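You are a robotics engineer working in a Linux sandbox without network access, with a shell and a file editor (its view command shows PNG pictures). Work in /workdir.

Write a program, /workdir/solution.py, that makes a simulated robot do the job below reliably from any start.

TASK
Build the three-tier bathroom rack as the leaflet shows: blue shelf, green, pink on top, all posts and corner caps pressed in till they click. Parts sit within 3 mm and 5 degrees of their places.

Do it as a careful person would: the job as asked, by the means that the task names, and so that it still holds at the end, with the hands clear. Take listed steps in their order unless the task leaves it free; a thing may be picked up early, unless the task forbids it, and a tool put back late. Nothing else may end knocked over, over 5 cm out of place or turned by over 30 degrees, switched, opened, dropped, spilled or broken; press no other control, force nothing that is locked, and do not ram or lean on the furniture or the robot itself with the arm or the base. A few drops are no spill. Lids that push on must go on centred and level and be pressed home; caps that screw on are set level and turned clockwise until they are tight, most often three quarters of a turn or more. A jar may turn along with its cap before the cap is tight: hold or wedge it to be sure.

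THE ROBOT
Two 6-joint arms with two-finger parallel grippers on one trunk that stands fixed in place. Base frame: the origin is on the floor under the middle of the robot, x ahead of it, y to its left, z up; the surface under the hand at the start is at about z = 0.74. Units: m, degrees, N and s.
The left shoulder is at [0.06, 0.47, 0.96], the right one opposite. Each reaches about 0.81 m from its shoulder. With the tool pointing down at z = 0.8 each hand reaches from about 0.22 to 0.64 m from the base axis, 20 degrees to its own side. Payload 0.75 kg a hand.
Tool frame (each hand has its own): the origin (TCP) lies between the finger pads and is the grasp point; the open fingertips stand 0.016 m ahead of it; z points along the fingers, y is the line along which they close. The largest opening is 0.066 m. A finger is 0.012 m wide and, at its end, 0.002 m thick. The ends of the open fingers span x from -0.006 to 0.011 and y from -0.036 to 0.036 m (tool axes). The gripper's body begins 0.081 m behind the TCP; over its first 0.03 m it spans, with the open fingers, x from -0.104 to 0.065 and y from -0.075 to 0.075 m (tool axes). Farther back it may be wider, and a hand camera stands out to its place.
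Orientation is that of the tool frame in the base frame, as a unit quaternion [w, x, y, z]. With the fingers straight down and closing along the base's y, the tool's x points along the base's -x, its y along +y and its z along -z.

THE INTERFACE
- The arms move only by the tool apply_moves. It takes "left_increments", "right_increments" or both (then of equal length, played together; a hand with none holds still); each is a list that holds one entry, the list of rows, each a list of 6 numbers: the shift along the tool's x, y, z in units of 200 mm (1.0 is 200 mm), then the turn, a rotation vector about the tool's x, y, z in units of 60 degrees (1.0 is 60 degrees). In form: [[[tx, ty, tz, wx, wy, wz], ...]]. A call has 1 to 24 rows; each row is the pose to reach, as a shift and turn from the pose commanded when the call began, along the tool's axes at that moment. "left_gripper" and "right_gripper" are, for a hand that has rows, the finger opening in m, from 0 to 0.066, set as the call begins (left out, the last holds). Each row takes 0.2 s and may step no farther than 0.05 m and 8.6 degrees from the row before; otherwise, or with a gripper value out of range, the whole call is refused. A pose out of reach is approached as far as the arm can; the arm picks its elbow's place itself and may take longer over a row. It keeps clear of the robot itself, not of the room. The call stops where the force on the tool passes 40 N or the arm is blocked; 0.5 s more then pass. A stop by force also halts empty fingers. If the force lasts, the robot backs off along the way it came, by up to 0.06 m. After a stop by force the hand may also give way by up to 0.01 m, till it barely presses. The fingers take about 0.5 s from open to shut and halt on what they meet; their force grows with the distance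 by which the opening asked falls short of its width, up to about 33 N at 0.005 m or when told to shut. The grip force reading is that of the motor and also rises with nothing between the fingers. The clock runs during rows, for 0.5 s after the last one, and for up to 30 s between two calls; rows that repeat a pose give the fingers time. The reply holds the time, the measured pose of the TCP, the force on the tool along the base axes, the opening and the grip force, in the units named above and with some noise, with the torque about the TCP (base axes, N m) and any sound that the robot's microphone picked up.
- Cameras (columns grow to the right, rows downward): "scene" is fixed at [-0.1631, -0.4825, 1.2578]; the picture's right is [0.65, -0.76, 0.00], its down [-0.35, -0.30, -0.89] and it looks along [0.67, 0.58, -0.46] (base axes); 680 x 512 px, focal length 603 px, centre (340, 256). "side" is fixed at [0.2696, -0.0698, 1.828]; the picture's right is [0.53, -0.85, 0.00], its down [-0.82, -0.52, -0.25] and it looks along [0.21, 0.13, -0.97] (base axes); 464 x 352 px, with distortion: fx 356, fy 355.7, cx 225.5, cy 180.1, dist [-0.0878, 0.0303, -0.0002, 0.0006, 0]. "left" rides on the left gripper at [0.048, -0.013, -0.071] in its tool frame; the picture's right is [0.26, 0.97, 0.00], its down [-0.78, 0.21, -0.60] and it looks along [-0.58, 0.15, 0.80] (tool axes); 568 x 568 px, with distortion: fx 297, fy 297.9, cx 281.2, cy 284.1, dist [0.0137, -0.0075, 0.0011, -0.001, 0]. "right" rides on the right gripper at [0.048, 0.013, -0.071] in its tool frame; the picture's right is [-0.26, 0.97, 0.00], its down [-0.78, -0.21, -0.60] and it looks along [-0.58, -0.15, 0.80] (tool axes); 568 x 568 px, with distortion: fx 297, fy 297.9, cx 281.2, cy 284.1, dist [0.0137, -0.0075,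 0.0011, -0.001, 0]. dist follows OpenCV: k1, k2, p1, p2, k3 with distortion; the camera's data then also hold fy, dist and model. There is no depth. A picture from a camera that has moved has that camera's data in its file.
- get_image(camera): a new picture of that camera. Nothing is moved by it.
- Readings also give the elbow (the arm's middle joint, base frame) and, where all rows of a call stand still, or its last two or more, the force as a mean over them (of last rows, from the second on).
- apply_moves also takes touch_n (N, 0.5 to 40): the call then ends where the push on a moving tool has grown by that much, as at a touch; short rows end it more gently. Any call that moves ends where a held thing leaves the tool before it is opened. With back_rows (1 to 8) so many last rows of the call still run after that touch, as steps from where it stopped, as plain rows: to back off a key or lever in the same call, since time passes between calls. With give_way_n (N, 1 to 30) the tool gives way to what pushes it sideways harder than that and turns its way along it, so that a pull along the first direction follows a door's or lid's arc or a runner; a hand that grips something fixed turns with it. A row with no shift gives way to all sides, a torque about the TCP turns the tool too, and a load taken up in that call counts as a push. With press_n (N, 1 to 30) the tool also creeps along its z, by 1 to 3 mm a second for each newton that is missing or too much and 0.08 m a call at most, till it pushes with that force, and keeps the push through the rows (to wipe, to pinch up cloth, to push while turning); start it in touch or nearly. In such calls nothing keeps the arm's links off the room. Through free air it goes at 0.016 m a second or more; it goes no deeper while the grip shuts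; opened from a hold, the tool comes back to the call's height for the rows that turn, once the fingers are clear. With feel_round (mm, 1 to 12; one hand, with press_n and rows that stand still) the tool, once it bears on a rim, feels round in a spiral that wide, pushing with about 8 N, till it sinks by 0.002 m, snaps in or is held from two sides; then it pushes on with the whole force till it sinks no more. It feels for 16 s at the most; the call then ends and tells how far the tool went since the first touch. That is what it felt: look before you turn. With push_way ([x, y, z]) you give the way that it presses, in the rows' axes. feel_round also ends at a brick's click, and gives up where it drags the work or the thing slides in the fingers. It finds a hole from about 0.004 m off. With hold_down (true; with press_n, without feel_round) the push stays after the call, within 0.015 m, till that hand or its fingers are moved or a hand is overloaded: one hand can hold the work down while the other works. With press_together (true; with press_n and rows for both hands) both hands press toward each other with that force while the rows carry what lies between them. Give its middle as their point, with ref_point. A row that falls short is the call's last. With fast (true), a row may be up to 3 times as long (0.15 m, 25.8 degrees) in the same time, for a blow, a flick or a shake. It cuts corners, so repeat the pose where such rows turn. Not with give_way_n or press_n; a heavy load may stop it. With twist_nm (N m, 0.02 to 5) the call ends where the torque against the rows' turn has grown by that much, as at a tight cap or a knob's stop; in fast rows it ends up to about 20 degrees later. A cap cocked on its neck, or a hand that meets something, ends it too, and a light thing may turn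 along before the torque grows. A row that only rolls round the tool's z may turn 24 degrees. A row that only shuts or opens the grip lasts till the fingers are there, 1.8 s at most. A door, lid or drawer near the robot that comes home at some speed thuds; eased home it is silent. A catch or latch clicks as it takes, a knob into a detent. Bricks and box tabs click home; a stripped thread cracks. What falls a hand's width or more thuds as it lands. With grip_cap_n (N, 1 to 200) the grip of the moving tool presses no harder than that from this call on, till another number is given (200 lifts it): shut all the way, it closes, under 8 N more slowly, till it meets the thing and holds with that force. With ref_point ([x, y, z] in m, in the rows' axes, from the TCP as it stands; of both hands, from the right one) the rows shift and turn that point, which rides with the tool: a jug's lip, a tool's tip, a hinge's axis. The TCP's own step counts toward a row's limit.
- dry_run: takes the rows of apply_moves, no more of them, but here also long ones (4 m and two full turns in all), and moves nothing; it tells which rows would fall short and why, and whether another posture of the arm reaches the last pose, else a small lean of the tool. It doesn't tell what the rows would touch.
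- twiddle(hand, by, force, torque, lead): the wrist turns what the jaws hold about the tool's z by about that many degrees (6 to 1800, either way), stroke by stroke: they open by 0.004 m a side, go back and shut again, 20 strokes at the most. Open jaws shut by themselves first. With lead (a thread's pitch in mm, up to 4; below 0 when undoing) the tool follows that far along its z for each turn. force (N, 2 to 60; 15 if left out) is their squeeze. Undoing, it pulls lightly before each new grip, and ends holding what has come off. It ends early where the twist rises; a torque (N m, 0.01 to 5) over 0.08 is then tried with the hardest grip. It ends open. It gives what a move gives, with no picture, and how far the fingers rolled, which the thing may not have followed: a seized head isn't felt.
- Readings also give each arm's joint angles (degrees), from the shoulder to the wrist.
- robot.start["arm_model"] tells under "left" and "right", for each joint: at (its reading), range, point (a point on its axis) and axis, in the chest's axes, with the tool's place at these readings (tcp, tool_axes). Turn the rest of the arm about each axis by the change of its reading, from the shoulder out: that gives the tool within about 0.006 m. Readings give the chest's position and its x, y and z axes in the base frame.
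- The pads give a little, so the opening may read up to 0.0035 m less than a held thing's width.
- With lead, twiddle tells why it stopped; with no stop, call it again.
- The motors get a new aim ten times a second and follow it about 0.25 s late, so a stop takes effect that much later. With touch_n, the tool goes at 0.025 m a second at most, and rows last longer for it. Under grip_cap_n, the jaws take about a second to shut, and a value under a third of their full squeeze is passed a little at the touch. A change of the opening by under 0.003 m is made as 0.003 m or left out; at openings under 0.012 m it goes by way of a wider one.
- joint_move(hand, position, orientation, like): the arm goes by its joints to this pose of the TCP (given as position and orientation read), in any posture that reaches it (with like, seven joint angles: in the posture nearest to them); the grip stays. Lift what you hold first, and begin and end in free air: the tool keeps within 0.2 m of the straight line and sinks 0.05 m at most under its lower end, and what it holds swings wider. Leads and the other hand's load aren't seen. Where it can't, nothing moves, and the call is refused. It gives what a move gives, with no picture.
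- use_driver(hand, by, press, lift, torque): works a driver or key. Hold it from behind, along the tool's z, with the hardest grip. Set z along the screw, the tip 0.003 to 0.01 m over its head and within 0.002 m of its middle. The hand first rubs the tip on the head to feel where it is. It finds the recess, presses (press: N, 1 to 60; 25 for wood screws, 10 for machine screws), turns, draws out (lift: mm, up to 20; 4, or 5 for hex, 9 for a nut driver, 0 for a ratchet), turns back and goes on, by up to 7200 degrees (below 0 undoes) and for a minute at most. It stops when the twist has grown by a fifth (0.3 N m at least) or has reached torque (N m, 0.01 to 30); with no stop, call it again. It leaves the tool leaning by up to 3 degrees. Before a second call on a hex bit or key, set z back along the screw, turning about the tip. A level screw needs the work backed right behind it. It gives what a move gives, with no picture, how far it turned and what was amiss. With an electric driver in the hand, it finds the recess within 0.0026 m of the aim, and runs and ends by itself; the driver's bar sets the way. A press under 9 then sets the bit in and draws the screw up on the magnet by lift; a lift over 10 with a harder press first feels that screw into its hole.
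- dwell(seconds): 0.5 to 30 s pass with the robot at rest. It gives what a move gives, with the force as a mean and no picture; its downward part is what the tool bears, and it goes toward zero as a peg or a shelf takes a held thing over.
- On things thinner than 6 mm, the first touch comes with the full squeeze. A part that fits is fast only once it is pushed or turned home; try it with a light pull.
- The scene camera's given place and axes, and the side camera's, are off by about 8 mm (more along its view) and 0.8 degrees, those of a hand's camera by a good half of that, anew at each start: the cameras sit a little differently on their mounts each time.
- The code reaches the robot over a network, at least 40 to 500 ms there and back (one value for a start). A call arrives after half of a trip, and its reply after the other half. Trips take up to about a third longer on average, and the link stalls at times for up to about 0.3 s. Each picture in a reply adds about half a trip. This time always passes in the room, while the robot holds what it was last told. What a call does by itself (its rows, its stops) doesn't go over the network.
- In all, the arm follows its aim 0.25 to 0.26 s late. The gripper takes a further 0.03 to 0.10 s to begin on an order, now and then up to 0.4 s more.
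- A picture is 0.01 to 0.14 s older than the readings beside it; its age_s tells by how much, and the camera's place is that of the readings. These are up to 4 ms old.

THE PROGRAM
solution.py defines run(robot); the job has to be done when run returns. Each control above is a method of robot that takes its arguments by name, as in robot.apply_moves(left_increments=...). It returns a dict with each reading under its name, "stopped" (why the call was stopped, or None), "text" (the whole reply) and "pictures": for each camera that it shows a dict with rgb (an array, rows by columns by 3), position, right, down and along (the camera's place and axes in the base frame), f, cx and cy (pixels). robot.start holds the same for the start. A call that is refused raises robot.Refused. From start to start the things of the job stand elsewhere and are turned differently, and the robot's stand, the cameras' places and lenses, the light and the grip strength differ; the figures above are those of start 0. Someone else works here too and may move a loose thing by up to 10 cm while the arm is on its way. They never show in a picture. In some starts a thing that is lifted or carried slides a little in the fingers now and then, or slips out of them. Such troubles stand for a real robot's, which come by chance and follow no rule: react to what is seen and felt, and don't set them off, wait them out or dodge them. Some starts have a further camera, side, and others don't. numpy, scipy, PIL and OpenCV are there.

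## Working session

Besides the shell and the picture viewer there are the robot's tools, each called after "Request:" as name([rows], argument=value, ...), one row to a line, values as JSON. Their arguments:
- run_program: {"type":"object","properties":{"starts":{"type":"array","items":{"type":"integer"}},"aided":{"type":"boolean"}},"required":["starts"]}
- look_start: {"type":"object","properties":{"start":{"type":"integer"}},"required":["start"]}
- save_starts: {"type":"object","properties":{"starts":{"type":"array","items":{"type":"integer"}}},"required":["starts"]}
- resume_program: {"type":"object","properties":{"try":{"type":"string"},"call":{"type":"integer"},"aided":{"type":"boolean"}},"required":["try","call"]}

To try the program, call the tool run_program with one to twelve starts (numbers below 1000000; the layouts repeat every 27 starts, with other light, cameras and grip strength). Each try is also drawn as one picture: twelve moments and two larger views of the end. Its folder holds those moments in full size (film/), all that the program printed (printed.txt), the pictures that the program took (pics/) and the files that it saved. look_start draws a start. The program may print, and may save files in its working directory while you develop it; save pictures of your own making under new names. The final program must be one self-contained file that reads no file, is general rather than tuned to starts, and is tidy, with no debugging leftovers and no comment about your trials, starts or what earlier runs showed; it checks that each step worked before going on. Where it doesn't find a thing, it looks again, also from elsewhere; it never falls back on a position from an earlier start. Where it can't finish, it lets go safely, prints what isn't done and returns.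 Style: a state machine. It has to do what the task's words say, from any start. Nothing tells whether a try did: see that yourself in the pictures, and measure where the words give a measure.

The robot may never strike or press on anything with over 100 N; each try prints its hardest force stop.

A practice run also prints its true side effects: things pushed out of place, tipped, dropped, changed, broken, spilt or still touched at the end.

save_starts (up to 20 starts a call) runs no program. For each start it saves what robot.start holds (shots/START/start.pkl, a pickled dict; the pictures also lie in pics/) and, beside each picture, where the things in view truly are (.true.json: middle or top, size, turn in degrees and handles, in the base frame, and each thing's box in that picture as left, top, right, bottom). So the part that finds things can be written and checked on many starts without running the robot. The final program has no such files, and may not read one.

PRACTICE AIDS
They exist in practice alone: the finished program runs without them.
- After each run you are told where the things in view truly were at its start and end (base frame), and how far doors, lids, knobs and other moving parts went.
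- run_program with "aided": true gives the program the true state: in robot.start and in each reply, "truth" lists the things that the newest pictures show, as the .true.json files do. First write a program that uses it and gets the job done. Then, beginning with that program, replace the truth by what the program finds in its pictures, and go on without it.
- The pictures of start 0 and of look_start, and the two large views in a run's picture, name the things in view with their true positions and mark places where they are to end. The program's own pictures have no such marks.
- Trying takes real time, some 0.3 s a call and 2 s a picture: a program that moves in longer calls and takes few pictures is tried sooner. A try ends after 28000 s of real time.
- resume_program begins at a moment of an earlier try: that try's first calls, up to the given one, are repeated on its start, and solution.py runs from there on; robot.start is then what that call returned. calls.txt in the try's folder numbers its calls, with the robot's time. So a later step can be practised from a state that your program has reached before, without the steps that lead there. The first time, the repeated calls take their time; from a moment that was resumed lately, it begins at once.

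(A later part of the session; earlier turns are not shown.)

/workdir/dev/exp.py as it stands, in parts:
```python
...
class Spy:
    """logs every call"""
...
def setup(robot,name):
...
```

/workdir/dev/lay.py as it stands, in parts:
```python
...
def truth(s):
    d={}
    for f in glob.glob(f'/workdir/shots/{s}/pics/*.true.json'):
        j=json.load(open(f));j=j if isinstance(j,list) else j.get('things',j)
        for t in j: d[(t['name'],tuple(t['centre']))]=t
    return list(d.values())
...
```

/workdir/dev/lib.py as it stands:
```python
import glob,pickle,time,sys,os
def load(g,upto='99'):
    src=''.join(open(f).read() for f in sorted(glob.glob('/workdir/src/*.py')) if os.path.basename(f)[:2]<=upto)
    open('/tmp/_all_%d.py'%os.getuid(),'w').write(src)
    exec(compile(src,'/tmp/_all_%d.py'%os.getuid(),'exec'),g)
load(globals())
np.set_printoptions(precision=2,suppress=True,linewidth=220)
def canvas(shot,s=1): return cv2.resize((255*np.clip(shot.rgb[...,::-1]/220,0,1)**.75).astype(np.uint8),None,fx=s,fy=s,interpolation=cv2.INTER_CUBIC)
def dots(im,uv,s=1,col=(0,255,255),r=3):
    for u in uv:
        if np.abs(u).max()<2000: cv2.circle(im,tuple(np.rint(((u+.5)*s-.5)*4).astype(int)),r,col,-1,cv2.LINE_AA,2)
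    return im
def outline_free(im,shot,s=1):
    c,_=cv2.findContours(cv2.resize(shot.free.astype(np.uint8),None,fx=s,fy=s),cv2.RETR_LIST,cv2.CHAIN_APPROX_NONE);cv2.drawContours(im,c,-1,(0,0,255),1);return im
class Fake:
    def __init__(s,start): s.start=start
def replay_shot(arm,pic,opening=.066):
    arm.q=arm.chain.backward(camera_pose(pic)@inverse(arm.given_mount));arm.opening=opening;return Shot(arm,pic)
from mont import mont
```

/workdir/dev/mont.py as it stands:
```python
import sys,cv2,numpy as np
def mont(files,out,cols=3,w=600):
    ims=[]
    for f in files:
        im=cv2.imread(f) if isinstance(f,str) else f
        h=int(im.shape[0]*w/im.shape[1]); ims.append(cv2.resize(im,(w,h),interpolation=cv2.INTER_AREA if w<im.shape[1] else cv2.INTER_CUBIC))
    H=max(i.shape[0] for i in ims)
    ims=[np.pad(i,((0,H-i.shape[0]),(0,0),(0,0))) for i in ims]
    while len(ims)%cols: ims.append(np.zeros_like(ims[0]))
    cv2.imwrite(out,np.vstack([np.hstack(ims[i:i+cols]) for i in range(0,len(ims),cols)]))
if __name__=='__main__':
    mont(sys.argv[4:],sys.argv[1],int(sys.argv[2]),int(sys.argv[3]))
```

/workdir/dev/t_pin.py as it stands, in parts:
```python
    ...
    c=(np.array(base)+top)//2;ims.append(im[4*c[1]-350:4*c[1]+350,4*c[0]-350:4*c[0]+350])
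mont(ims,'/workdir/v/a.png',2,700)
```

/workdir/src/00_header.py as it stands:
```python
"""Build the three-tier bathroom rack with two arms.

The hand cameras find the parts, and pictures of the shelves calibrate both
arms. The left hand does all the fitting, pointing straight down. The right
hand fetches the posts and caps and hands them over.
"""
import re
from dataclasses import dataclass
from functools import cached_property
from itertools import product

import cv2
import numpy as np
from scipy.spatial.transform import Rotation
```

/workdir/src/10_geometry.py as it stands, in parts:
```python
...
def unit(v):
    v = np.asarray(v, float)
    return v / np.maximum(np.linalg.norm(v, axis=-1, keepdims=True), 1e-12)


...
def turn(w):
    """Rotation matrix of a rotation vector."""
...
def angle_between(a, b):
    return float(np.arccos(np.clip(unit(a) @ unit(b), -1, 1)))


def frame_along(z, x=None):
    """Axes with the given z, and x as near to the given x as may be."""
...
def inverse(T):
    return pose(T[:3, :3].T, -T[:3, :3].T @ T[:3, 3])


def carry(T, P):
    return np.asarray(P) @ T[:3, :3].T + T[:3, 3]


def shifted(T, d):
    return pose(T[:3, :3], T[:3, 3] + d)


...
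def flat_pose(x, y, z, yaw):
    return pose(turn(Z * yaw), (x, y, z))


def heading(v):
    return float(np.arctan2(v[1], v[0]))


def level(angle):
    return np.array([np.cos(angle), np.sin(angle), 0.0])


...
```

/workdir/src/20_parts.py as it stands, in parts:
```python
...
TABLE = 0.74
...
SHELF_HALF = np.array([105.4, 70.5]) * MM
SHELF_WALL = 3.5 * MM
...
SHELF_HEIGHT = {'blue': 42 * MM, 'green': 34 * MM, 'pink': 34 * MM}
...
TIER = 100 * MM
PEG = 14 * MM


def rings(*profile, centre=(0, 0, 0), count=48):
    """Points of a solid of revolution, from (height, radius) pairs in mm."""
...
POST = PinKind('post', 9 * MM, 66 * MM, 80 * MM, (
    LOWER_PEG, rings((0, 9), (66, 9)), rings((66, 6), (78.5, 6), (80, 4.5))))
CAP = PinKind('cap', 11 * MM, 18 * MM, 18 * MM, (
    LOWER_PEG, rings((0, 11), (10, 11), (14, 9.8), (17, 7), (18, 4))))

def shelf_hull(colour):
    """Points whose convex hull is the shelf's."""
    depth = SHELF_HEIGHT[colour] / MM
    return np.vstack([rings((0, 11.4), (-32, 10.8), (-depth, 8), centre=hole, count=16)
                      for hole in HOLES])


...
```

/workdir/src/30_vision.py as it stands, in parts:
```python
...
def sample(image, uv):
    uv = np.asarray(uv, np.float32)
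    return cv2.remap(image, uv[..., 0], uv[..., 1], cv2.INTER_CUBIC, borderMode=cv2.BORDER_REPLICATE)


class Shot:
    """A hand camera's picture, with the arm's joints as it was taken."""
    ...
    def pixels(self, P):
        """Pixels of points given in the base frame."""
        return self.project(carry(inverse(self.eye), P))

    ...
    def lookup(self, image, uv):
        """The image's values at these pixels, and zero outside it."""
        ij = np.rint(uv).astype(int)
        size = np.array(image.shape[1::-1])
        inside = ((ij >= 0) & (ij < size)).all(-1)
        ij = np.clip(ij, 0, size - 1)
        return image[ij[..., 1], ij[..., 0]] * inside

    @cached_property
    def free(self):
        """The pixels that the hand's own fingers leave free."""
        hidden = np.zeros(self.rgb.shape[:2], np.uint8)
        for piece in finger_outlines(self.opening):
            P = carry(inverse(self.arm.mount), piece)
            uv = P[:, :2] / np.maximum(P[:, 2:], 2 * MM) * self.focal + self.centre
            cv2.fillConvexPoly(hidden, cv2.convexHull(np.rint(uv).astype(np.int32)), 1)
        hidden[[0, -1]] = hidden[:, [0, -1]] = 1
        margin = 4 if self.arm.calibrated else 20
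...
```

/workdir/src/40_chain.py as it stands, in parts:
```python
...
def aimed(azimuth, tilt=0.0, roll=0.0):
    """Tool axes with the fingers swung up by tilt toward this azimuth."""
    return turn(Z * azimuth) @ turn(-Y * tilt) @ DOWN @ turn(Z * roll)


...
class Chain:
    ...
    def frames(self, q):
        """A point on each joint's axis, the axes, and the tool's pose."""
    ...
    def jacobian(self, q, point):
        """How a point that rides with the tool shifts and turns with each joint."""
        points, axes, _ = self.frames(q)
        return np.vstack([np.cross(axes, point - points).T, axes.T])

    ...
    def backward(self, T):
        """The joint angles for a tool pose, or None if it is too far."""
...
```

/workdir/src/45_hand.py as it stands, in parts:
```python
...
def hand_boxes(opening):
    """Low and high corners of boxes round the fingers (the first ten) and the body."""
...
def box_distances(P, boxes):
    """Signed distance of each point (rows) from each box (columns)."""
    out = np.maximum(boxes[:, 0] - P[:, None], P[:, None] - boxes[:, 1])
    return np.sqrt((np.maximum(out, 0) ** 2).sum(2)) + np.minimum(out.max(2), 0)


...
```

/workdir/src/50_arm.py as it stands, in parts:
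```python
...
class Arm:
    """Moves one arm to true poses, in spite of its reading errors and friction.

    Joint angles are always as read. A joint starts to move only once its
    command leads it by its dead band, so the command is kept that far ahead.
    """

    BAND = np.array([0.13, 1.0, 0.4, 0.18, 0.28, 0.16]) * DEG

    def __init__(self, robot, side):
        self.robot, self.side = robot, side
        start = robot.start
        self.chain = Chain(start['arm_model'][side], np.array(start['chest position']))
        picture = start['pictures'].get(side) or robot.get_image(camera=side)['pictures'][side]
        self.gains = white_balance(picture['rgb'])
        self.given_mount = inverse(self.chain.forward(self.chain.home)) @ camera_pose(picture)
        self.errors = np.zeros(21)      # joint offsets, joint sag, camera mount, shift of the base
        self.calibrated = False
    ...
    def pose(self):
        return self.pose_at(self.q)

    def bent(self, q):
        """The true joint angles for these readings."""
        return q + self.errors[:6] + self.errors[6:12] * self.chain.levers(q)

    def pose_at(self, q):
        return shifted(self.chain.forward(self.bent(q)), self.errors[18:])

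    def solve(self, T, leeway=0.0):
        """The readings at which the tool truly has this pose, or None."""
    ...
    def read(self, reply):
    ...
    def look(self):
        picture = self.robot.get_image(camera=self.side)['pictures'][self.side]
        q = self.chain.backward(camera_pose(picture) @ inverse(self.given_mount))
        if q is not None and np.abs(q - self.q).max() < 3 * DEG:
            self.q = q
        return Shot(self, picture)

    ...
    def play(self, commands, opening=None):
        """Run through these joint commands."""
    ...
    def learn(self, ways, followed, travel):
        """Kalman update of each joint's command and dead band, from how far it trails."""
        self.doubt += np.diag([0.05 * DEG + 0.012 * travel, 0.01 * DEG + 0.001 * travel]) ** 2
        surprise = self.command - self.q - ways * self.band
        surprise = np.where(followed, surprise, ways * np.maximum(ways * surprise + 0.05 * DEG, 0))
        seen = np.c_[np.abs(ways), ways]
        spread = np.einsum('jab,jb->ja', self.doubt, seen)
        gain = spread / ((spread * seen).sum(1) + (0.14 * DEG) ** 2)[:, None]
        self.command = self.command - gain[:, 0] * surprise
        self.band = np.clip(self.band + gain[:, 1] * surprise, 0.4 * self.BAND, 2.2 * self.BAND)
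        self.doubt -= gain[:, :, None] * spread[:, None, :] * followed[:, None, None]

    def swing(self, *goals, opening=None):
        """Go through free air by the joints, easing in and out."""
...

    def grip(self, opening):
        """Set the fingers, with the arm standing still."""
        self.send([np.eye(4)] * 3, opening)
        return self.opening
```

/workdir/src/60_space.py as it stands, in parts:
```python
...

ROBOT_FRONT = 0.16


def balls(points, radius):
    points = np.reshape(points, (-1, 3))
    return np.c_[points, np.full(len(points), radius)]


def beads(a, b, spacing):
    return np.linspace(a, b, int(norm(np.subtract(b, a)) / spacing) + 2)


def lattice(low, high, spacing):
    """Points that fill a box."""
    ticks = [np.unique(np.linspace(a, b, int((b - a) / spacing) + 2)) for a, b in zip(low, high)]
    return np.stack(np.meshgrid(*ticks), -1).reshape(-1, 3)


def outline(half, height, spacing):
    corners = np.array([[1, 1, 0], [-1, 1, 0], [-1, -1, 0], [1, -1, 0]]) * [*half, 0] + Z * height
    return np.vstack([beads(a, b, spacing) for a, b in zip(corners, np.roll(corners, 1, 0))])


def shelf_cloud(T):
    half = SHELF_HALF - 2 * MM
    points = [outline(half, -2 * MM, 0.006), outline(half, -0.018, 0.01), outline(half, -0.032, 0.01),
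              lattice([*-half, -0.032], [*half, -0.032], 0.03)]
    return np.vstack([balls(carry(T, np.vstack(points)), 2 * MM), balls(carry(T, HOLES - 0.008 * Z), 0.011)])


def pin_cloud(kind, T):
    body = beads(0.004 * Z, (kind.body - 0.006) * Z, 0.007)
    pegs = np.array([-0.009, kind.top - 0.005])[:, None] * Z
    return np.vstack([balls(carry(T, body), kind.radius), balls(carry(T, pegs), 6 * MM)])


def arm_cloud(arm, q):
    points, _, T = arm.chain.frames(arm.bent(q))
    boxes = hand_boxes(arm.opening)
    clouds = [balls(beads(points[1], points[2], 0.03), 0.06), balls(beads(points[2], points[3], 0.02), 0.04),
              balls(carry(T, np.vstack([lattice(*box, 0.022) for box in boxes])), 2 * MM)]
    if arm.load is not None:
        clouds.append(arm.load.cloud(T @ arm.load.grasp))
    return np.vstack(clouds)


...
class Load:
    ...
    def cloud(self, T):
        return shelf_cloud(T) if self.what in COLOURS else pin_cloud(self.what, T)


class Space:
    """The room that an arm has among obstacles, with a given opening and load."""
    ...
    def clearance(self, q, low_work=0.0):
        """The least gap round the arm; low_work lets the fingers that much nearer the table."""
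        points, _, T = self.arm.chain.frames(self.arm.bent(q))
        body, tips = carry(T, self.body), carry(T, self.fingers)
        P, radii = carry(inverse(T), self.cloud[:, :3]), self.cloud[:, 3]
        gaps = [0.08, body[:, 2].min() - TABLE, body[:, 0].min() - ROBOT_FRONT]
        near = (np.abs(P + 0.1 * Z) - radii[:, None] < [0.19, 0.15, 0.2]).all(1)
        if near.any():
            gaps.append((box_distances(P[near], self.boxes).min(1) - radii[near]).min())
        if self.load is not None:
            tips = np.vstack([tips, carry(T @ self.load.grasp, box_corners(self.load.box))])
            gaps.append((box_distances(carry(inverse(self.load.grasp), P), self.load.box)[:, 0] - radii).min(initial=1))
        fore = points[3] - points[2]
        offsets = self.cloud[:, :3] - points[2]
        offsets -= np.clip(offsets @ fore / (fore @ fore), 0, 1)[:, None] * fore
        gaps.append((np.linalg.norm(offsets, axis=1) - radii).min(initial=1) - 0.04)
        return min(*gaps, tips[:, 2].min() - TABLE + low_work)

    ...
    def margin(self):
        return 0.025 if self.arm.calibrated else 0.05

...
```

```bash
cd /workdir; python3 - <<'E'
s=open('src/50_arm.py').read()
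s=s.replace("0.01 * DEG + 0.001 * travel]","0.005 * DEG + 0.0003 * travel]")
s=s.replace('''    def grip(self, opening):''','''    def press(self, point, force, travel):
        """Push a point of the tool straight down, harder and harder. True if it clicks.

        Each joint's command is moved by what its spring needs to bear the
        force, so the tool neither leans nor shoves sideways.
        """
        clicks, start, rest = self.clicks, self.pose, self.command
        tip = carry(start, point)
        J = self.chain.jacobian(self.bent(self.q), tip)
        spring = lambda push: J[:3].T @ push / self.STIFFNESS
        push, side = 0.0, np.zeros(3)
        for _ in range(14):
            push += np.clip(force + 1 - self.force[2], 3, 6)
            self.play([rest + spring(side - push * Z) * t + self.command * 0 for t in (1, 1, 1)])
            error = gap(self.pose, start)
            sunk = tip[2] - carry(self.pose, point)[2]
            print('    press', round(push, 1), 'side', side, 'F', self.force, 'sunk', round(sunk / MM, 1), 'tip', (carry(self.pose, point) - tip) / MM, 'rot', error[3:] / DEG, 'lag', (self.command - self.q) / DEG, self.clicks - clicks)
            if self.clicks > clicks or sunk > travel or self.force[2] > force:
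                break
        self.play([self.command + (self.q - self.command) * t for t in (0.4, 0.8, 1)])
        return self.clicks > clicks

    def grip(self, opening):''')
s=s.replace('''0.28, 0.16]) * DEG
''','''0.28, 0.16]) * DEG
    STIFFNESS = np.array([2.0, 2.0, 2.5, 0.6, 0.6, 0.3]) / DEG
''')
open('src/50_arm.py','w').write(s)

s=open('src/60_space.py').read()
s=s.replace('''        gaps = [0.08, body[:, 2].min() - TABLE, body[:, 0].min() - ROBOT_FRONT]''','''        gaps = [0.08, body[:, 2].min() - TABLE - BODY_MARGIN, body[:, 0].min() - ROBOT_FRONT]''')
s=s.replace('''            gaps.append((box_distances(P[near], self.boxes).min(1) - radii[near]).min())''','''            distances = box_distances(P[near], self.boxes) - radii[near, None]
            gaps += [distances[:, :10].min(), distances[:, 10:].min() - BODY_MARGIN]''')
s=s.replace('''ROBOT_FRONT = 0.16
''','''ROBOT_FRONT = 0.16
BODY_MARGIN = 6 * MM        # the hand's body keeps this much farther off than its fingers
''')
s=s.replace("0.025 if self.arm.calibrated","0.02 if self.arm.calibrated")
s=s.replace('''def arm_cloud(arm, q):
    points, _, T = arm.chain.frames(arm.bent(q))
    boxes = hand_boxes(arm.opening)
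    clouds = [balls(beads(points[1], points[2], 0.03), 0.06), balls(beads(points[2], points[3], 0.02), 0.04),
              balls(carry(T, np.vstack([lattice(*box, 0.022) for box in boxes])), 2 * MM)]
    if arm.load is not None:
        clouds.append(arm.load.cloud(T @ arm.load.grasp))
    return np.vstack(clouds)
''','''def stand_cloud(T):
    half = STAND_HALF - 2 * MM
    points = [outline(half, -2 * MM, 0.005), lattice([*-half, -2 * MM], [*half, -2 * MM], 0.012)]
    return balls(carry(T, np.vstack(points)), 2 * MM)


def arm_cloud(arm, q):
    points, T = arm.chain.frames(arm.bent(q))[0], arm.pose_at(q)
    boxes = hand_boxes(arm.opening)
    return np.vstack([
        balls(beads(points[1], points[2], 0.03), 0.06), balls(beads(points[2], points[3], 0.02), 0.04),
        balls(carry(T, np.vstack([lattice(*box, 0.008) for box in boxes[:6]])), 0.0),
        balls(carry(T, np.vstack([lattice(*box, 0.022) for box in boxes[6:]])), 3 * MM)])
''')
s=s.replace('''        points, _, T = self.arm.chain.frames(self.arm.bent(q))
        body,''','''        points, _, T = self.arm.chain.frames(self.arm.bent(q))
        T = shifted(T, self.arm.errors[18:])
        body,''')
open('src/60_space.py','w').write(s)

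s=open('src/20_parts.py').read()
s=s.replace('''PEG = 14 * MM
''','''PEG = 14 * MM
STAND_HALF = np.array([100, 80]) * MM
STAND_TOP = TABLE + 22 * MM
''')
s=s.replace('''def shelf_hull(colour):''','''POST_ENDS_SWAPPED = pose(turn(X * np.pi), POST.body * Z)


def shelf_hull(colour):''')
open('src/20_parts.py','w').write(s)

s=open('src/30_vision.py').read()
s=s.replace('''    @cached_property
    def soft(self):''','''    def without(self, pieces):
        """A copy in which the pixels behind these convex pieces don't count."""
        hidden = np.zeros(self.rgb.shape[:2], np.uint8)
        for piece in pieces:
            if carry(inverse(self.eye), piece)[:, 2].min() > 0.01:
                cv2.fillConvexPoly(hidden, cv2.convexHull(np.rint(self.pixels(piece)).astype(np.int32)), 1)
        other = copy(self)
        other.free = self.free & (cv2.dilate(hidden, np.ones((9, 9), np.uint8)) == 0)
        return other

    @cached_property
    def soft(self):''')
open('src/30_vision.py','w').write(s)
s=open('src/00_header.py').read()
s=s.replace('from dataclasses','from copy import copy\nfrom dataclasses')
open('src/00_header.py','w').write(s)
E
cat > src/65_grips.py <<'E'
# ------------------------------------------------------------------- grips

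STANDOFF = 0.055        # a hand takes its last look from this far back


@dataclass
class Grip:
    """One way to hold a part."""
    grasp: np.ndarray       # the part's pose in the tool
    width: float
    opening: float
    cost: float
    endwise: bool = False   # such a grip only serves to move a cap to a better place


def backed(T, distance):
    return shifted(T, -distance * T[:3, 2])


def grasp_at(axes, point, depth):
    """A part's pose in a tool with these axes, whose fingertips pass this point of it by depth."""
    return inverse(pose(axes, point - axes @ (PAD, 0, FINGERTIP - depth)))


def top_grips(kind, leans=(0,), peg=False):
    """Grips from a pin's end: of its top, or of a cap's peg."""
    height, depth, width = ((-8 * MM, 5.5 * MM, 12 * MM) if peg else (8 * MM, 5.5 * MM, 22 * MM) if kind is CAP
                            else (55 * MM, 11 * MM, 18 * MM))
    return [Grip(grasp_at(aimed(spin * DEG, lean * DEG + np.pi * peg, roll), height * Z, depth),
                 width, width + 16 * MM, (lean / 25) ** 2)
            for lean in leans for spin in range(0, 360, 15) for roll in (0, np.pi)[:1 + bool(lean)]]


def side_grips(kind, peg=False):
    """Grips of a lying pin, whose x points down."""
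    height, width = (-10.5 * MM, 12 * MM) if peg else (6 * MM, 22 * MM) if kind is CAP else (52 * MM, 18 * MM)
    grips = []
    for spin, lean, roll in product(range(-24, 25, 8), range(-45, 46, 9), (0, np.pi)):
        opening = width + (14 - abs(spin) / 6) * MM
        axes = aimed(spin * DEG, (90 + lean) * DEG, roll)
        corner = 4.8 * MM * abs(axes[0, 0]) + (opening / 2 + 2 * MM) * abs(axes[0, 1])
        depth = min((kind.radius - 1.8 * MM - corner) / axes[0, 2], 8 * MM)
        if depth > 3.5 * MM:
            grips.append(Grip(grasp_at(axes, height * Z, depth), width, opening, (spin / 20) ** 2 + (lean / 30) ** 2))
    return grips


def endwise_grips():
    """Grips of a lying cap between its peg's end and its top."""
    return [Grip(grasp_at(turn(Z * spin * DEG) @ frame_along(X, Y * s), (CAP.top - PEG) / 2 * Z, 8 * MM),
                 CAP.top + PEG, CAP.top + PEG + 14 * MM, (spin / 30) ** 2, True)
            for spin in range(-50, 51, 5) for s in (1, -1)]


def wall_grips():
    """Grips of a shelf by one of its walls."""
    grips = []
    for side, slip, lean, roll in product(range(4), (0, -0.02, 0.02, -0.04, 0.04), (0, -12, 12, -24, 24), (0, np.pi)):
        outward, along = level(side * np.pi / 2), level((side + 1) * np.pi / 2)
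        point = outward * (SHELF_HALF[side % 2] - SHELF_WALL / 2) + along * slip - 0.012 * Z
        if side % 2 or abs(slip) < 0.03:
            grips.append(Grip(grasp_at(aimed(heading(along), lean * DEG, roll), point, 0.012), SHELF_WALL, 0.024,
                              0.4 * (1 - side % 2) + (slip / 0.025) ** 2 + (lean / 15) ** 2))
    return grips


def strain(arm, q):
    """A cost for a posture near the joints' limits, or far from where the arm is."""
    room = np.minimum(q - arm.chain.low, arm.chain.high - q)
    return 0.5 * np.exp(-room / (6 * DEG)).sum() + 0.06 * np.abs(q - arm.q).sum() + 0.1 * q[3] ** 2


def best_grip(arm, obstacles, part, grips, further=lambda grip: 0.0):
    """The best of these grips that the arm can reach for a part at this pose, with its cost.

    further gives what it costs to go on with a grip, or None if that can't be done.
    """
    options = []
    for grip in grips:
        tool = part @ inverse(grip.grasp)
        q = arm.solve(tool)
        if q is not None:
            options.append((grip.cost + strain(arm, q), grip, tool, q))
    best, spaces = (np.inf, None), {}
    for cost, grip, tool, q in sorted(options, key=lambda option: option[0]):
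        if cost >= best[0]:
            break
        way = [q] + [arm.solve(backed(tool, back)) for back in (0.015, STANDOFF)]
        if any(q is None for q in way) or np.abs(np.diff(way, axis=0)).max() > 50 * DEG:
            continue
        if grip.opening not in spaces:
            spaces[grip.opening] = Space(arm, obstacles, grip.opening)
        room = min(spaces[grip.opening].clearance(q, low_work=0.02) for q in way)
        extra = further(grip) if room > 0 else None
        if extra is not None:
            best = min(best, (cost + extra + 3 * np.exp(-room / (4 * MM)), grip), key=lambda option: option[0])
    return best
E
cat > dev/t_grips.py <<'E'
from lib import *
from lay import truth
def scene(s):
    sh={};pins=[];stand=None
    for t in truth(s):
        c=np.array(t['centre']);n=t['name'];yaw=t['yaw']*DEG
        if 'shelf' in n:k=n.split()[0];sh[k]=flat_pose(*c[:2],TABLE+SHELF_HEIGHT[k],yaw)
        elif n=='post stand':stand=flat_pose(*c[:2],STAND_TOP,yaw)
        elif n=='rack post':pins.append((POST,pose(None,[*c[:2],STAND_TOP])))
        elif n=='corner cap':pins.append((CAP,pose(frame_along(level(yaw),-Z),c-level(yaw)*.002)))
    return sh,stand,pins
def arms(s):
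    st=pickle.load(open(f'/workdir/shots/{s}/start.pkl','rb'));A=[Arm(Fake(st),h) for h in('left','right')]
    for a in A:a.calibrated=True
    return A
def desc(T,g):
    R=(T@inverse(g.grasp))[:3,:3];return f'tilt {angle_between(R[:,2],-Z)/DEG:.0f} spin {np.arcsin(abs(R[2,1]))/DEG:.0f}'
if __name__=='__main__':
  for s in range(27):
    sh,stand,pins=scene(s);L,R=arms(s);t0=time.time()
    base=[stand_cloud(stand)]+[shelf_cloud(T) for c,T in sh.items() if c!='blue']
    out=[]
    for k,T in pins:
        if k is CAP:
            ob=base+[pin_cloud(a,b) for a,b in pins if b is not T and a is CAP]
            r=[('Rpeg',best_grip(R,ob,T,side_grips(CAP,True))),('Lhead',best_grip(L,ob,T,side_grips(CAP))),('Rend',best_grip(R,ob,T,endwise_grips())),('Lend',best_grip(L,ob,T,endwise_grips())),('Rhead',best_grip(R,ob,T,side_grips(CAP))),('Lpeg',best_grip(L,ob,T,side_grips(CAP,True)))]
            if r[0][1][0]>2:out.append(f'  cap {T[:2,3]} '+'; '.join(f'{n} {c:.1f} {desc(T,g)}' for n,(c,g) in r if g))
    left=[T for k,T in pins if k is POST];seq=[]
    while left:
        opts=[]
        for T in left:
            ob=base+[pin_cloud(POST,b) for b in left if b is not T]
            for a in(L,R):
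                c,g=best_grip(a,ob,T,top_grips(POST,(0,9,18,27,36,45)))
                if g:opts.append((c+(a is R)*1.5,a.side[0],T,g))
        if not opts:seq.append(f'FAIL{len(left)}');break
        c,h,T,g=min(opts,key=lambda o:o[0]);left=[b for b in left if b is not T];seq.append(f'{h}{desc(T,g).split()[1]}({c:.1f})')
    print(s,' '.join(seq),round(time.time()-t0,1));print('\n'.join(out)) if out else 0
    for c,T in sh.items():
        cst,g=best_grip(L,[stand_cloud(stand)]+[shelf_cloud(b) for b in sh.values() if b is not T]+[pin_cloud(a,b) for a,b in pins],T,wall_grips())
        if cst>1.2:print('  ',c,round(cst,1),g and (desc(T,g),g.grasp[:3,3]*1000))
E
cd dev; time python3 t_grips.py
```

```text
0 r0(1.9) r0(1.7) r0(2.1) r9(1.9) r9(2.1) r18(2.2) r18(2.3) r27(3.0) 3.2
1 l9(0.6) l18(0.8) l18(0.8) l27(1.5) l27(1.6) r0(1.6) r0(1.7) r9(1.8) 4.8
  cap [0.63 0.06] Lpeg 3.7 tilt 46 spin 8
2 r0(1.9) r0(1.7) r0(1.9) r0(1.8) r9(1.9) r0(1.7) r9(1.9) r9(2.0) 4.5
3 l18(1.0) r0(1.9) r0(1.8) r0(2.0) r9(1.8) l27(2.0) r9(2.0) r18(2.3) 4.3
  cap [ 0.45 -0.21] Rpeg 4.5 tilt 26 spin 24; Rhead 2.5 tilt 18 spin 16
4 l0(0.5) l9(0.4) l9(0.6) l9(0.7) l18(0.8) l18(1.1) l18(1.2) r9(2.0) 4.6
  cap [0.62 0.09] Lhead 2.6 tilt 37 spin 8; Lpeg 1.4 tilt 27 spin 0
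  cap [0.34 0.18] Lhead 0.2 tilt 0 spin 0; Lend 0.2 tilt 0 spin 0; Lpeg 0.2 tilt 0 spin 0
5 l18(0.8) l27(1.5) l27(1.7) r0(1.8) r0(1.6) r0(1.6) r0(1.7) r9(1.8) 4.4
6 r9(1.9) r0(1.7) r9(1.9) r9(1.9) r9(1.9) r9(1.9) r9(2.2) r18(2.5) 3.8
  cap [ 0.64 -0.03] 
  cap [ 0.43 -0.26] Rhead 0.8 tilt 9 spin 0
  cap [ 0.63 -0.13] 
7 l18(0.8) l27(1.6) l27(1.6) r0(1.9) r0(1.6) r0(1.7) r0(1.9) r9(2.1) 4.1
8 l18(0.8) l27(1.6) l27(1.6) r0(1.9) r0(1.6) r0(1.7) r9(1.9) r9(2.2) 4.0
  cap [ 0.58 -0.01] 
  cap [ 0.58 -0.15] Rhead 1.1 tilt 12 spin 8
9 l18(0.8) l18(1.5) l27(1.5) r0(1.9) r0(1.7) r0(1.6) r9(1.9) r9(2.2) 4.0
  cap [ 0.59 -0.04] 
10 l27(1.5) r9(1.8) r0(1.6) r0(1.8) r0(1.6) r0(1.7) r0(1.8) r9(1.9) 4.3
  cap [ 0.57 -0.08] Rpeg 2.1 tilt 20 spin 8; Rhead 2.3 tilt 20 spin 8
  cap [ 0.59 -0.01] 
11 l9(0.4) l9(0.6) l9(0.6) l18(1.0) l18(1.1) r0(1.6) r0(1.6) r0(1.6) 4.6
  cap [0.31 0.31] Lhead 0.3 tilt 0 spin 0; Lend 0.3 tilt 5 spin 0; Lpeg 0.3 tilt 0 spin 0
  cap [0.58 0.03] Lhead 1.7 tilt 28 spin 8; Lpeg 2.3 tilt 37 spin 8
12 l0(0.5) l9(0.5) l9(0.7) l18(0.9) l18(0.9) r0(1.6) l27(1.6) r0(1.8) 4.3
  cap [0.58 0.36] Lhead 0.2 tilt 0 spin 0; Lend 0.2 tilt 0 spin 0; Lpeg 0.2 tilt 0 spin 0
  cap [0.57 0.27] Lhead 0.3 tilt 0 spin 0; Lend 0.3 tilt 0 spin 0; Lpeg 0.3 tilt 0 spin 0
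  cap [ 0.62 -0.07] Rpeg 2.1 tilt 31 spin 16
13 l18(0.9) l18(0.8) l27(1.9) l27(1.8) r9(1.9) r0(1.7) r0(1.8) r9(1.8) 4.3
  cap [0.45 0.16] Lhead 0.2 tilt 0 spin 0; Lend 0.2 tilt 0 spin 0; Lpeg 0.2 tilt 0 spin 0
  cap [0.55 0.07] Lhead 1.0 tilt 20 spin 8; Lend 1.1 tilt 20 spin 0; Lpeg 1.2 tilt 20 spin 8
14 r0(1.9) r0(1.8) r9(2.0) r9(2.0) r9(2.1) r18(2.3) r18(2.4) r27(3.1) 3.1
15 r0(1.8) r0(1.7) r0(1.8) r0(1.7) r0(1.8) r0(1.6) r0(1.7) r0(1.6) 5.0
  cap [0.57 0.05] Lhead 1.5 tilt 28 spin 8; Lpeg 2.0 tilt 31 spin 16
  cap [ 0.35 -0.17] 
16 r0(1.8) r0(1.6) r0(1.8) r0(1.7) r0(1.9) r0(1.6) r0(1.7) r9(1.8) 4.9
  cap [ 0.37 -0.1 ] Rend 0.8 tilt 10 spin 0
  cap [ 0.57 -0.27] Rpeg 2.4 tilt 12 spin 8; Rend 1.1 tilt 5 spin 0
17 l18(1.0) l27(1.6) r9(1.9) r0(1.7) r0(1.6) r0(1.7) r9(1.9) r18(2.3) 4.1
  cap [ 0.6  -0.04] 
18 l9(0.5) l18(0.8) l18(1.0) l27(1.5) r0(1.9) r0(1.7) r9(1.9) r9(2.1) 3.6
  cap [0.52 0.1 ] Lhead 0.5 tilt 8 spin 8; Lend 0.5 tilt 10 spin 0; Lpeg 0.6 tilt 8 spin 8
  cap [ 0.62 -0.02] 
  cap [0.37 0.18] Lhead 0.2 tilt 0 spin 0; Lend 0.2 tilt 0 spin 0; Lpeg 0.2 tilt 0 spin 0
19 r0(1.9) r0(1.8) r0(1.9) r9(2.0) r9(2.1) r9(2.1) r18(2.4) r27(3.0) 3.2
  cap [0.39 0.13] Lhead 0.2 tilt 0 spin 0; Rend 5.3 tilt 50 spin 0; Lend 0.1 tilt 0 spin 0; Lpeg 0.2 tilt 0 spin 0
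20 l18(1.1) l27(1.8) r9(2.0) r0(1.7) r9(2.0) r0(1.7) r9(1.9) r9(2.1) 4.7
  cap [0.31 0.05] Rpeg 2.7 tilt 18 spin 16; Lhead 3.0 tilt 18 spin 16; Rend 0.6 tilt 5 spin 0; Lend 0.3 tilt 5 spin 0; Rhead 3.1 tilt 18 spin 16; Lpeg 2.5 tilt 16 spin 16
  cap [0.58 0.1 ] Lhead 1.1 tilt 18 spin 16; Lend 1.1 tilt 20 spin 0; Lpeg 1.3 tilt 18 spin 16
21 l27(1.5) r9(1.9) r9(1.9) r9(2.0) r9(1.8) r9(2.1) r18(2.4) l36(2.5) 3.5
  cap [0.58 0.05] Lhead 1.6 tilt 28 spin 8; Lpeg 2.1 tilt 31 spin 16
  cap [ 0.64 -0.05] 
22 l18(1.1) l27(1.8) r0(2.0) r9(1.8) r9(1.9) r18(2.3) l36(2.6) r27(3.1) 2.7
23 l18(1.2) r0(1.7) r0(1.8) r0(1.7) r0(1.8) r0(1.6) r0(1.6) r0(1.6) 4.8
  cap [ 0.64 -0.09] 
24 r0(1.8) r0(1.6) r0(1.8) r0(1.7) r0(2.0) r9(1.8) r9(1.9) r18(2.2) 4.0
  cap [0.64 0.03] 
25 r0(1.8) r0(1.6) r0(1.7) r0(1.6) r0(1.8) r0(1.6) r0(1.6) r0(1.6) 4.7
  cap [ 0.58 -0.04] Rend 2.0 tilt 35 spin 0
26 r0(1.9) r0(1.8) r9(1.9) r9(1.9) r9(2.0) r9(1.9) r9(2.1) r18(2.4) 3.6
  cap [ 0.59 -0.07] Rpeg 3.4 tilt 24 spin 16
real	1m53.700s
user	1m53.499s
sys	0m0.219s
```

```bash
cd /workdir/dev; cat > /tmp/t.py <<'E'
from t_grips import *
L,R=arms(23);print(R.chain.low/DEG,R.chain.high/DEG,R.chain.crank/DEG);print(pickle.load(open('/workdir/shots/23/start.pkl','rb'))['arm_model']['right']['range'])
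sh,stand,pins=scene(23)
for k,T in pins:
    if k is CAP and T[0,3]>.6:
        for g in side_grips(CAP,True):
            tool=T@inverse(g.grasp);q=R.chain.backward(tool)
            if q is not None:print(desc(T,g),q/DEG,R.solve(tool) is not None,Space(R,[],g.opening).clearance(q,.02))
E
PYTHONPATH=. python3 /tmp/t.py
```

```text
Traceback (most recent call last):
  File "/tmp/t.py", line 1, in <module>
    from t_grips import *
  File "/workdir/dev/t_grips.py", line 1, in <module>
    from lib import *
  File "/workdir/dev/lib.py", line 6, in <module>
    load(globals())
    ~~~~^^^^^^^^^^^
  File "/workdir/dev/lib.py", line 5, in load
    exec(compile(src,'/tmp/_all_%d.py'%os.getuid(),'exec'),g)
    ~~~~^^^^^^^^^^^^^^^^^^^^^^^^^^^^^^^^^^^^^^^^^^^^^^^^^^^^^
  File "/tmp/_all_1000.py", line 13, in <module>
    import cv2
ModuleNotFoundError: No module named 'cv2'
```

```bash
cd /workdir/dev; cp /tmp/t.py t_tmp.py; python3 t_tmp.py
```

```text
[-110.  -70.   26. -169.   16. -169.] [110.  64. 150. 169. 118. 169.] 11.225593188034727
[[-175.0, 175.0], [-104.0, 70.0], [0.0, 0.0], [2.0, 178.0], [-175.0, 175.0], [-105.0, 126.0], [-175.0, 175.0]]
tilt 45 spin 0 [ 24.98  73.41  34.58  44.65  47.4  109.04] False -0.007727922061357856
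tilt 45 spin 0 [ 25.28  74.16  32.18  43.52  48.39 -69.14] False 0.010656854249492148
tilt 46 spin 8 [26.24 67.65 46.5  47.   36.79 99.55] False -0.016284339511228867
tilt 46 spin 8 [ 26.58  67.86  45.17  45.79  37.32 -78.75] False 0.008184306963565318
tilt 37 spin 8 [ 28.17  70.2   36.81  27.75  44.41 118.48] False 0.0055807308563581345
tilt 37 spin 8 [ 28.53  71.14  34.17  26.77  45.75 -60.  ] False 0.020074856807354973
tilt 31 spin 16 [ 31.97  69.11  36.35   8.56  44.3  131.59] False 0.01737335923936379
tilt 31 spin 16 [ 32.36  70.45  33.1    8.02  46.14 -47.5 ] False 0.020016676777162994
```

```bash
cd /workdir; cat > solution.py <<'E'
import sys;sys.path.insert(0,'/workdir/dev')
from exp import *
def run(robot):
    robot=Spy(robot);robot.quiet=True
    L,R,sh=setup(robot,'4')
    p=np.array([.36,-.1,1.0]);target=p+.08*Z
    # left camera level with the target, 0.25 away
    cam=pose(frame_along(unit([0.25,-1,0]),np.cross(unit([0.25,-1,0]),Z)),target-.25*unit([0.25,-1,0]))
    for k in range(36):
        T=cam@pose(turn(Z*k*10*DEG))@inverse(L.mount)
        q=L.solve(T)
        if q is not None:print(k,q/DEG,T[:3,2])
    best=min((q for k in range(36) for q in [L.solve(cam@pose(turn(Z*k*90*DEG))@inverse(L.mount))] if q is not None),key=lambda q:strain(L,q))
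    L.swing(L.solve(pose(aimed(0),[.33,.35,1.1])),best)
    D=[]
    for roll,op in((-135,.066),(-90,.066),(-45,.066),(0,.066),(45,.066),(90,.066),(90,.02),(0,.02)):
        R.swing(R.solve(pose(aimed(-14*DEG*0+14*DEG,0,roll*DEG),p)),opening=op);s=L.look()
        D.append((s.rgb,s.eye,s.focal,s.centre,s.dist,R.pose,op))
    pickle.dump(D,open('d.pkl','wb'))
E
```

```text
(no output)
```

Request:
run_program(starts=[4], aided=true)

```text
start 4: the program ran to its end; ended at 37 s after 19 calls; force stops 0; side effects: none; picture: runs/013_start4/film.png
truly, at the start (base frame, m): blue shelf middle [0.563, 0.258, 0.761], turned 27.0 degrees; green shelf middle [0.364, 0.536, 0.757], turned 100.0 degrees; pink shelf middle [0.576, 0.52, 0.757], turned 84.0 degrees; rack post middle [0.514, 0.103, 0.795], turned 87.0 degrees; rack post middle [0.511, 0.051, 0.795], turned 87.0 degrees; rack post middle [0.508, -0.001, 0.795], turned 87.0 degrees; rack post middle [0.506, -0.053, 0.795], turned 87.0 degrees; rack post middle [0.456, 0.106, 0.795], turned 87.0 degrees; rack post middle [0.453, 0.054, 0.795], turned 87.0 degrees; rack post middle [0.451, 0.002, 0.795], turned 87.0 degrees; rack post middle [0.448, -0.05, 0.795], turned 87.0 degrees; corner cap middle [0.525, -0.123, 0.751], turned -154.0 degrees; corner cap middle [0.345, -0.007, 0.751], turned -92.0 degrees; corner cap middle [0.62, 0.092, 0.751], turned -26.0 degrees; corner cap middle [0.341, 0.182, 0.751], turned -161.0 degrees; post stand middle [0.452, 0.028, 0.751], turned -93.0 degrees
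truly, at the end (base frame, m): blue shelf middle [0.563, 0.258, 0.761], turned 27.0 degrees; green shelf middle [0.364, 0.536, 0.757], turned 100.0 degrees; pink shelf middle [0.576, 0.52, 0.757], turned 84.0 degrees; rack post middle [0.514, 0.103, 0.795], turned 87.0 degrees; rack post middle [0.511, 0.051, 0.795], turned 87.0 degrees; rack post middle [0.508, -0.001, 0.795], turned 87.0 degrees; rack post middle [0.506, -0.053, 0.795], turned 87.0 degrees; rack post middle [0.456, 0.106, 0.795], turned 87.0 degrees; rack post middle [0.453, 0.054, 0.795], turned 87.0 degrees; rack post middle [0.451, 0.002, 0.795], turned 87.0 degrees; rack post middle [0.448, -0.05, 0.795], turned 87.0 degrees; corner cap middle [0.525, -0.123, 0.751], turned -154.0 degrees; corner cap middle [0.345, -0.007, 0.751], turned -92.0 degrees; corner cap middle [0.62, 0.092, 0.751], turned -26.0 degrees; corner cap middle [0.341, 0.182, 0.751], turned -161.0 degrees; post stand middle [0.452, 0.028, 0.751], turned -93.0 degrees
0 [ -48.8    21.53  125.54 -157.94   96.99   -5.24] [ 0.19 -0.78  0.59]
1 [ -45.81   22.38  123.36 -149.82   97.67    1.38] [ 0.09 -0.81  0.59]
2 [ -43.06   22.77  121.   -141.9    97.41    7.68] [-0.   -0.83  0.56]
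3 [ -40.62   22.74  118.53 -134.29   96.38   13.56] [-0.09 -0.85  0.51]
4 [ -38.53   22.33  116.01 -127.03   94.75   18.98] [-0.18 -0.87  0.46]
5 [ -36.8    21.57  113.53 -120.12   92.67   23.96] [-0.25 -0.89  0.38]
6 [ -35.45   20.51  111.16 -113.55   90.23   28.56] [-0.3 -0.9  0.3]
7 [ -34.47   19.18  108.95 -107.27   87.5    32.83] [-0.35 -0.92  0.2 ]
8 [ -33.87   17.61  106.96 -101.23   84.5    36.84] [-0.37 -0.92  0.1 ]
9 [-33.65  15.82 105.27 -95.4   81.23  40.65] [-0.38 -0.92 -0.  ]
10 [-33.8   13.84 103.9  -89.73  77.67  44.29] [-0.37 -0.92 -0.1 ]
11 [-34.32  11.71 102.9  -84.17  73.78  47.78] [-0.35 -0.92 -0.2 ]
12 [-35.21   9.45 102.3  -78.7   69.53  51.13] [-0.3 -0.9 -0.3]
13 [-36.49   7.11 102.12 -73.23  64.86  54.3 ] [-0.25 -0.89 -0.38]
14 [-38.14   4.73 102.37 -67.71  59.76  57.24] [-0.18 -0.87 -0.46]
15 [-40.16   2.38 103.03 -62.03  54.19  59.85] [-0.09 -0.85 -0.52]
16 [-42.53   0.11 104.08 -56.01  48.16  61.96] [-0.   -0.83 -0.56]
17 [-45.22  -1.99 105.5  -49.36  41.7   63.3 ] [ 0.1  -0.8  -0.59]
18 [-48.16  -3.86 107.24 -41.58  34.9   63.35] [ 0.2  -0.78 -0.59]
19 [-51.29  -5.42 109.26 -31.62  27.92  61.09] [ 0.3  -0.75 -0.59]
20 [-54.49  -6.59 111.5  -17.15  21.15  54.2 ] [ 0.39 -0.73 -0.56]
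23 [-63.24  -7.27 118.9   83.49  16.47 -24.17] [ 0.64 -0.67 -0.38]
24 [-65.44  -6.45 121.36 105.91  22.76 -39.19] [ 0.69 -0.65 -0.3 ]
25 [-67.11  -5.11 123.7  119.64  30.26 -45.43] [ 0.74 -0.64 -0.2 ]
26 [-68.16  -3.27 125.85 129.42  38.2  -47.54] [ 0.76 -0.64 -0.1 ]
27 [-68.57  -0.99 127.72 137.32  46.26 -47.45] [ 0.77 -0.64  0.  ]
28 [-68.3    1.65 129.25 144.28  54.29 -45.97] [ 0.76 -0.64  0.1 ]
29 [-67.38   4.56 130.38 150.83  62.13 -43.44] [ 0.74 -0.64  0.2 ]
30 [-65.84   7.6  131.06 157.29  69.62 -40.01] [ 0.69 -0.66  0.3 ]
31 [-63.74  10.64 131.27 163.9   76.58 -35.74] [ 0.64 -0.67  0.38]
35 [ -51.96   20.21  127.46 -166.1    95.21  -11.99] [ 0.29 -0.76  0.59]
```

```bash
cd /workdir/dev; cat > t_hand.py <<'E'
from lib import *
D=pickle.load(open('/workdir/runs/013_start4/d.pkl','rb'))
def shot_of(d):
    s=Shot.__new__(Shot);s.rgb,s.eye,s.focal,s.centre,s.dist=d[:5];return s
def ortho(d,plane):
    # rectify onto a tool plane through the tool axis; 3 px per mm
    s=shot_of(d);T=d[5];u,z=np.meshgrid(np.arange(-125,125,1/2.4),np.arange(-210,30,1/2.4))
    P=np.stack([u*(plane==0),u*(plane==1),z],-1)*MM
    im=sample(s.rgb,s.pixels(carry(T,P)));im=(255*np.clip(im[...,::-1]/160,0,1)**.55).astype(np.uint8).copy()
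    f=lambda a,b:(int((a+125)*2.4),int((b+210)*2.4))
    for b in hand_boxes(d[6])/MM:cv2.rectangle(im,f(b[0,plane],b[0,2]),f(b[1,plane],b[1,2]),(0,0,255),1)
    for a in range(-100,101,50):cv2.putText(im,str(a),f(a,28),0,.4,(0,255,255))
    for b in range(-200,1,25):cv2.putText(im,str(b),f(-124,b),0,.4,(0,255,255))
    cv2.putText(im,str((carry(inverse(T),s.eye[:3,3])/MM).round()),(100,15),0,.5,(0,255,0))
    return im
ims=[]
for d in D:
    e=carry(inverse(d[5]),d[1][:3,3]);ims.append(ortho(d,0 if abs(e[1])>abs(e[0]) else 1))
mont([ims[k] for k in(1,3,5,6,7,2)],'/workdir/v/a.png',3,600)
E
python3 t_hand.py
```

```text
(no output)
```

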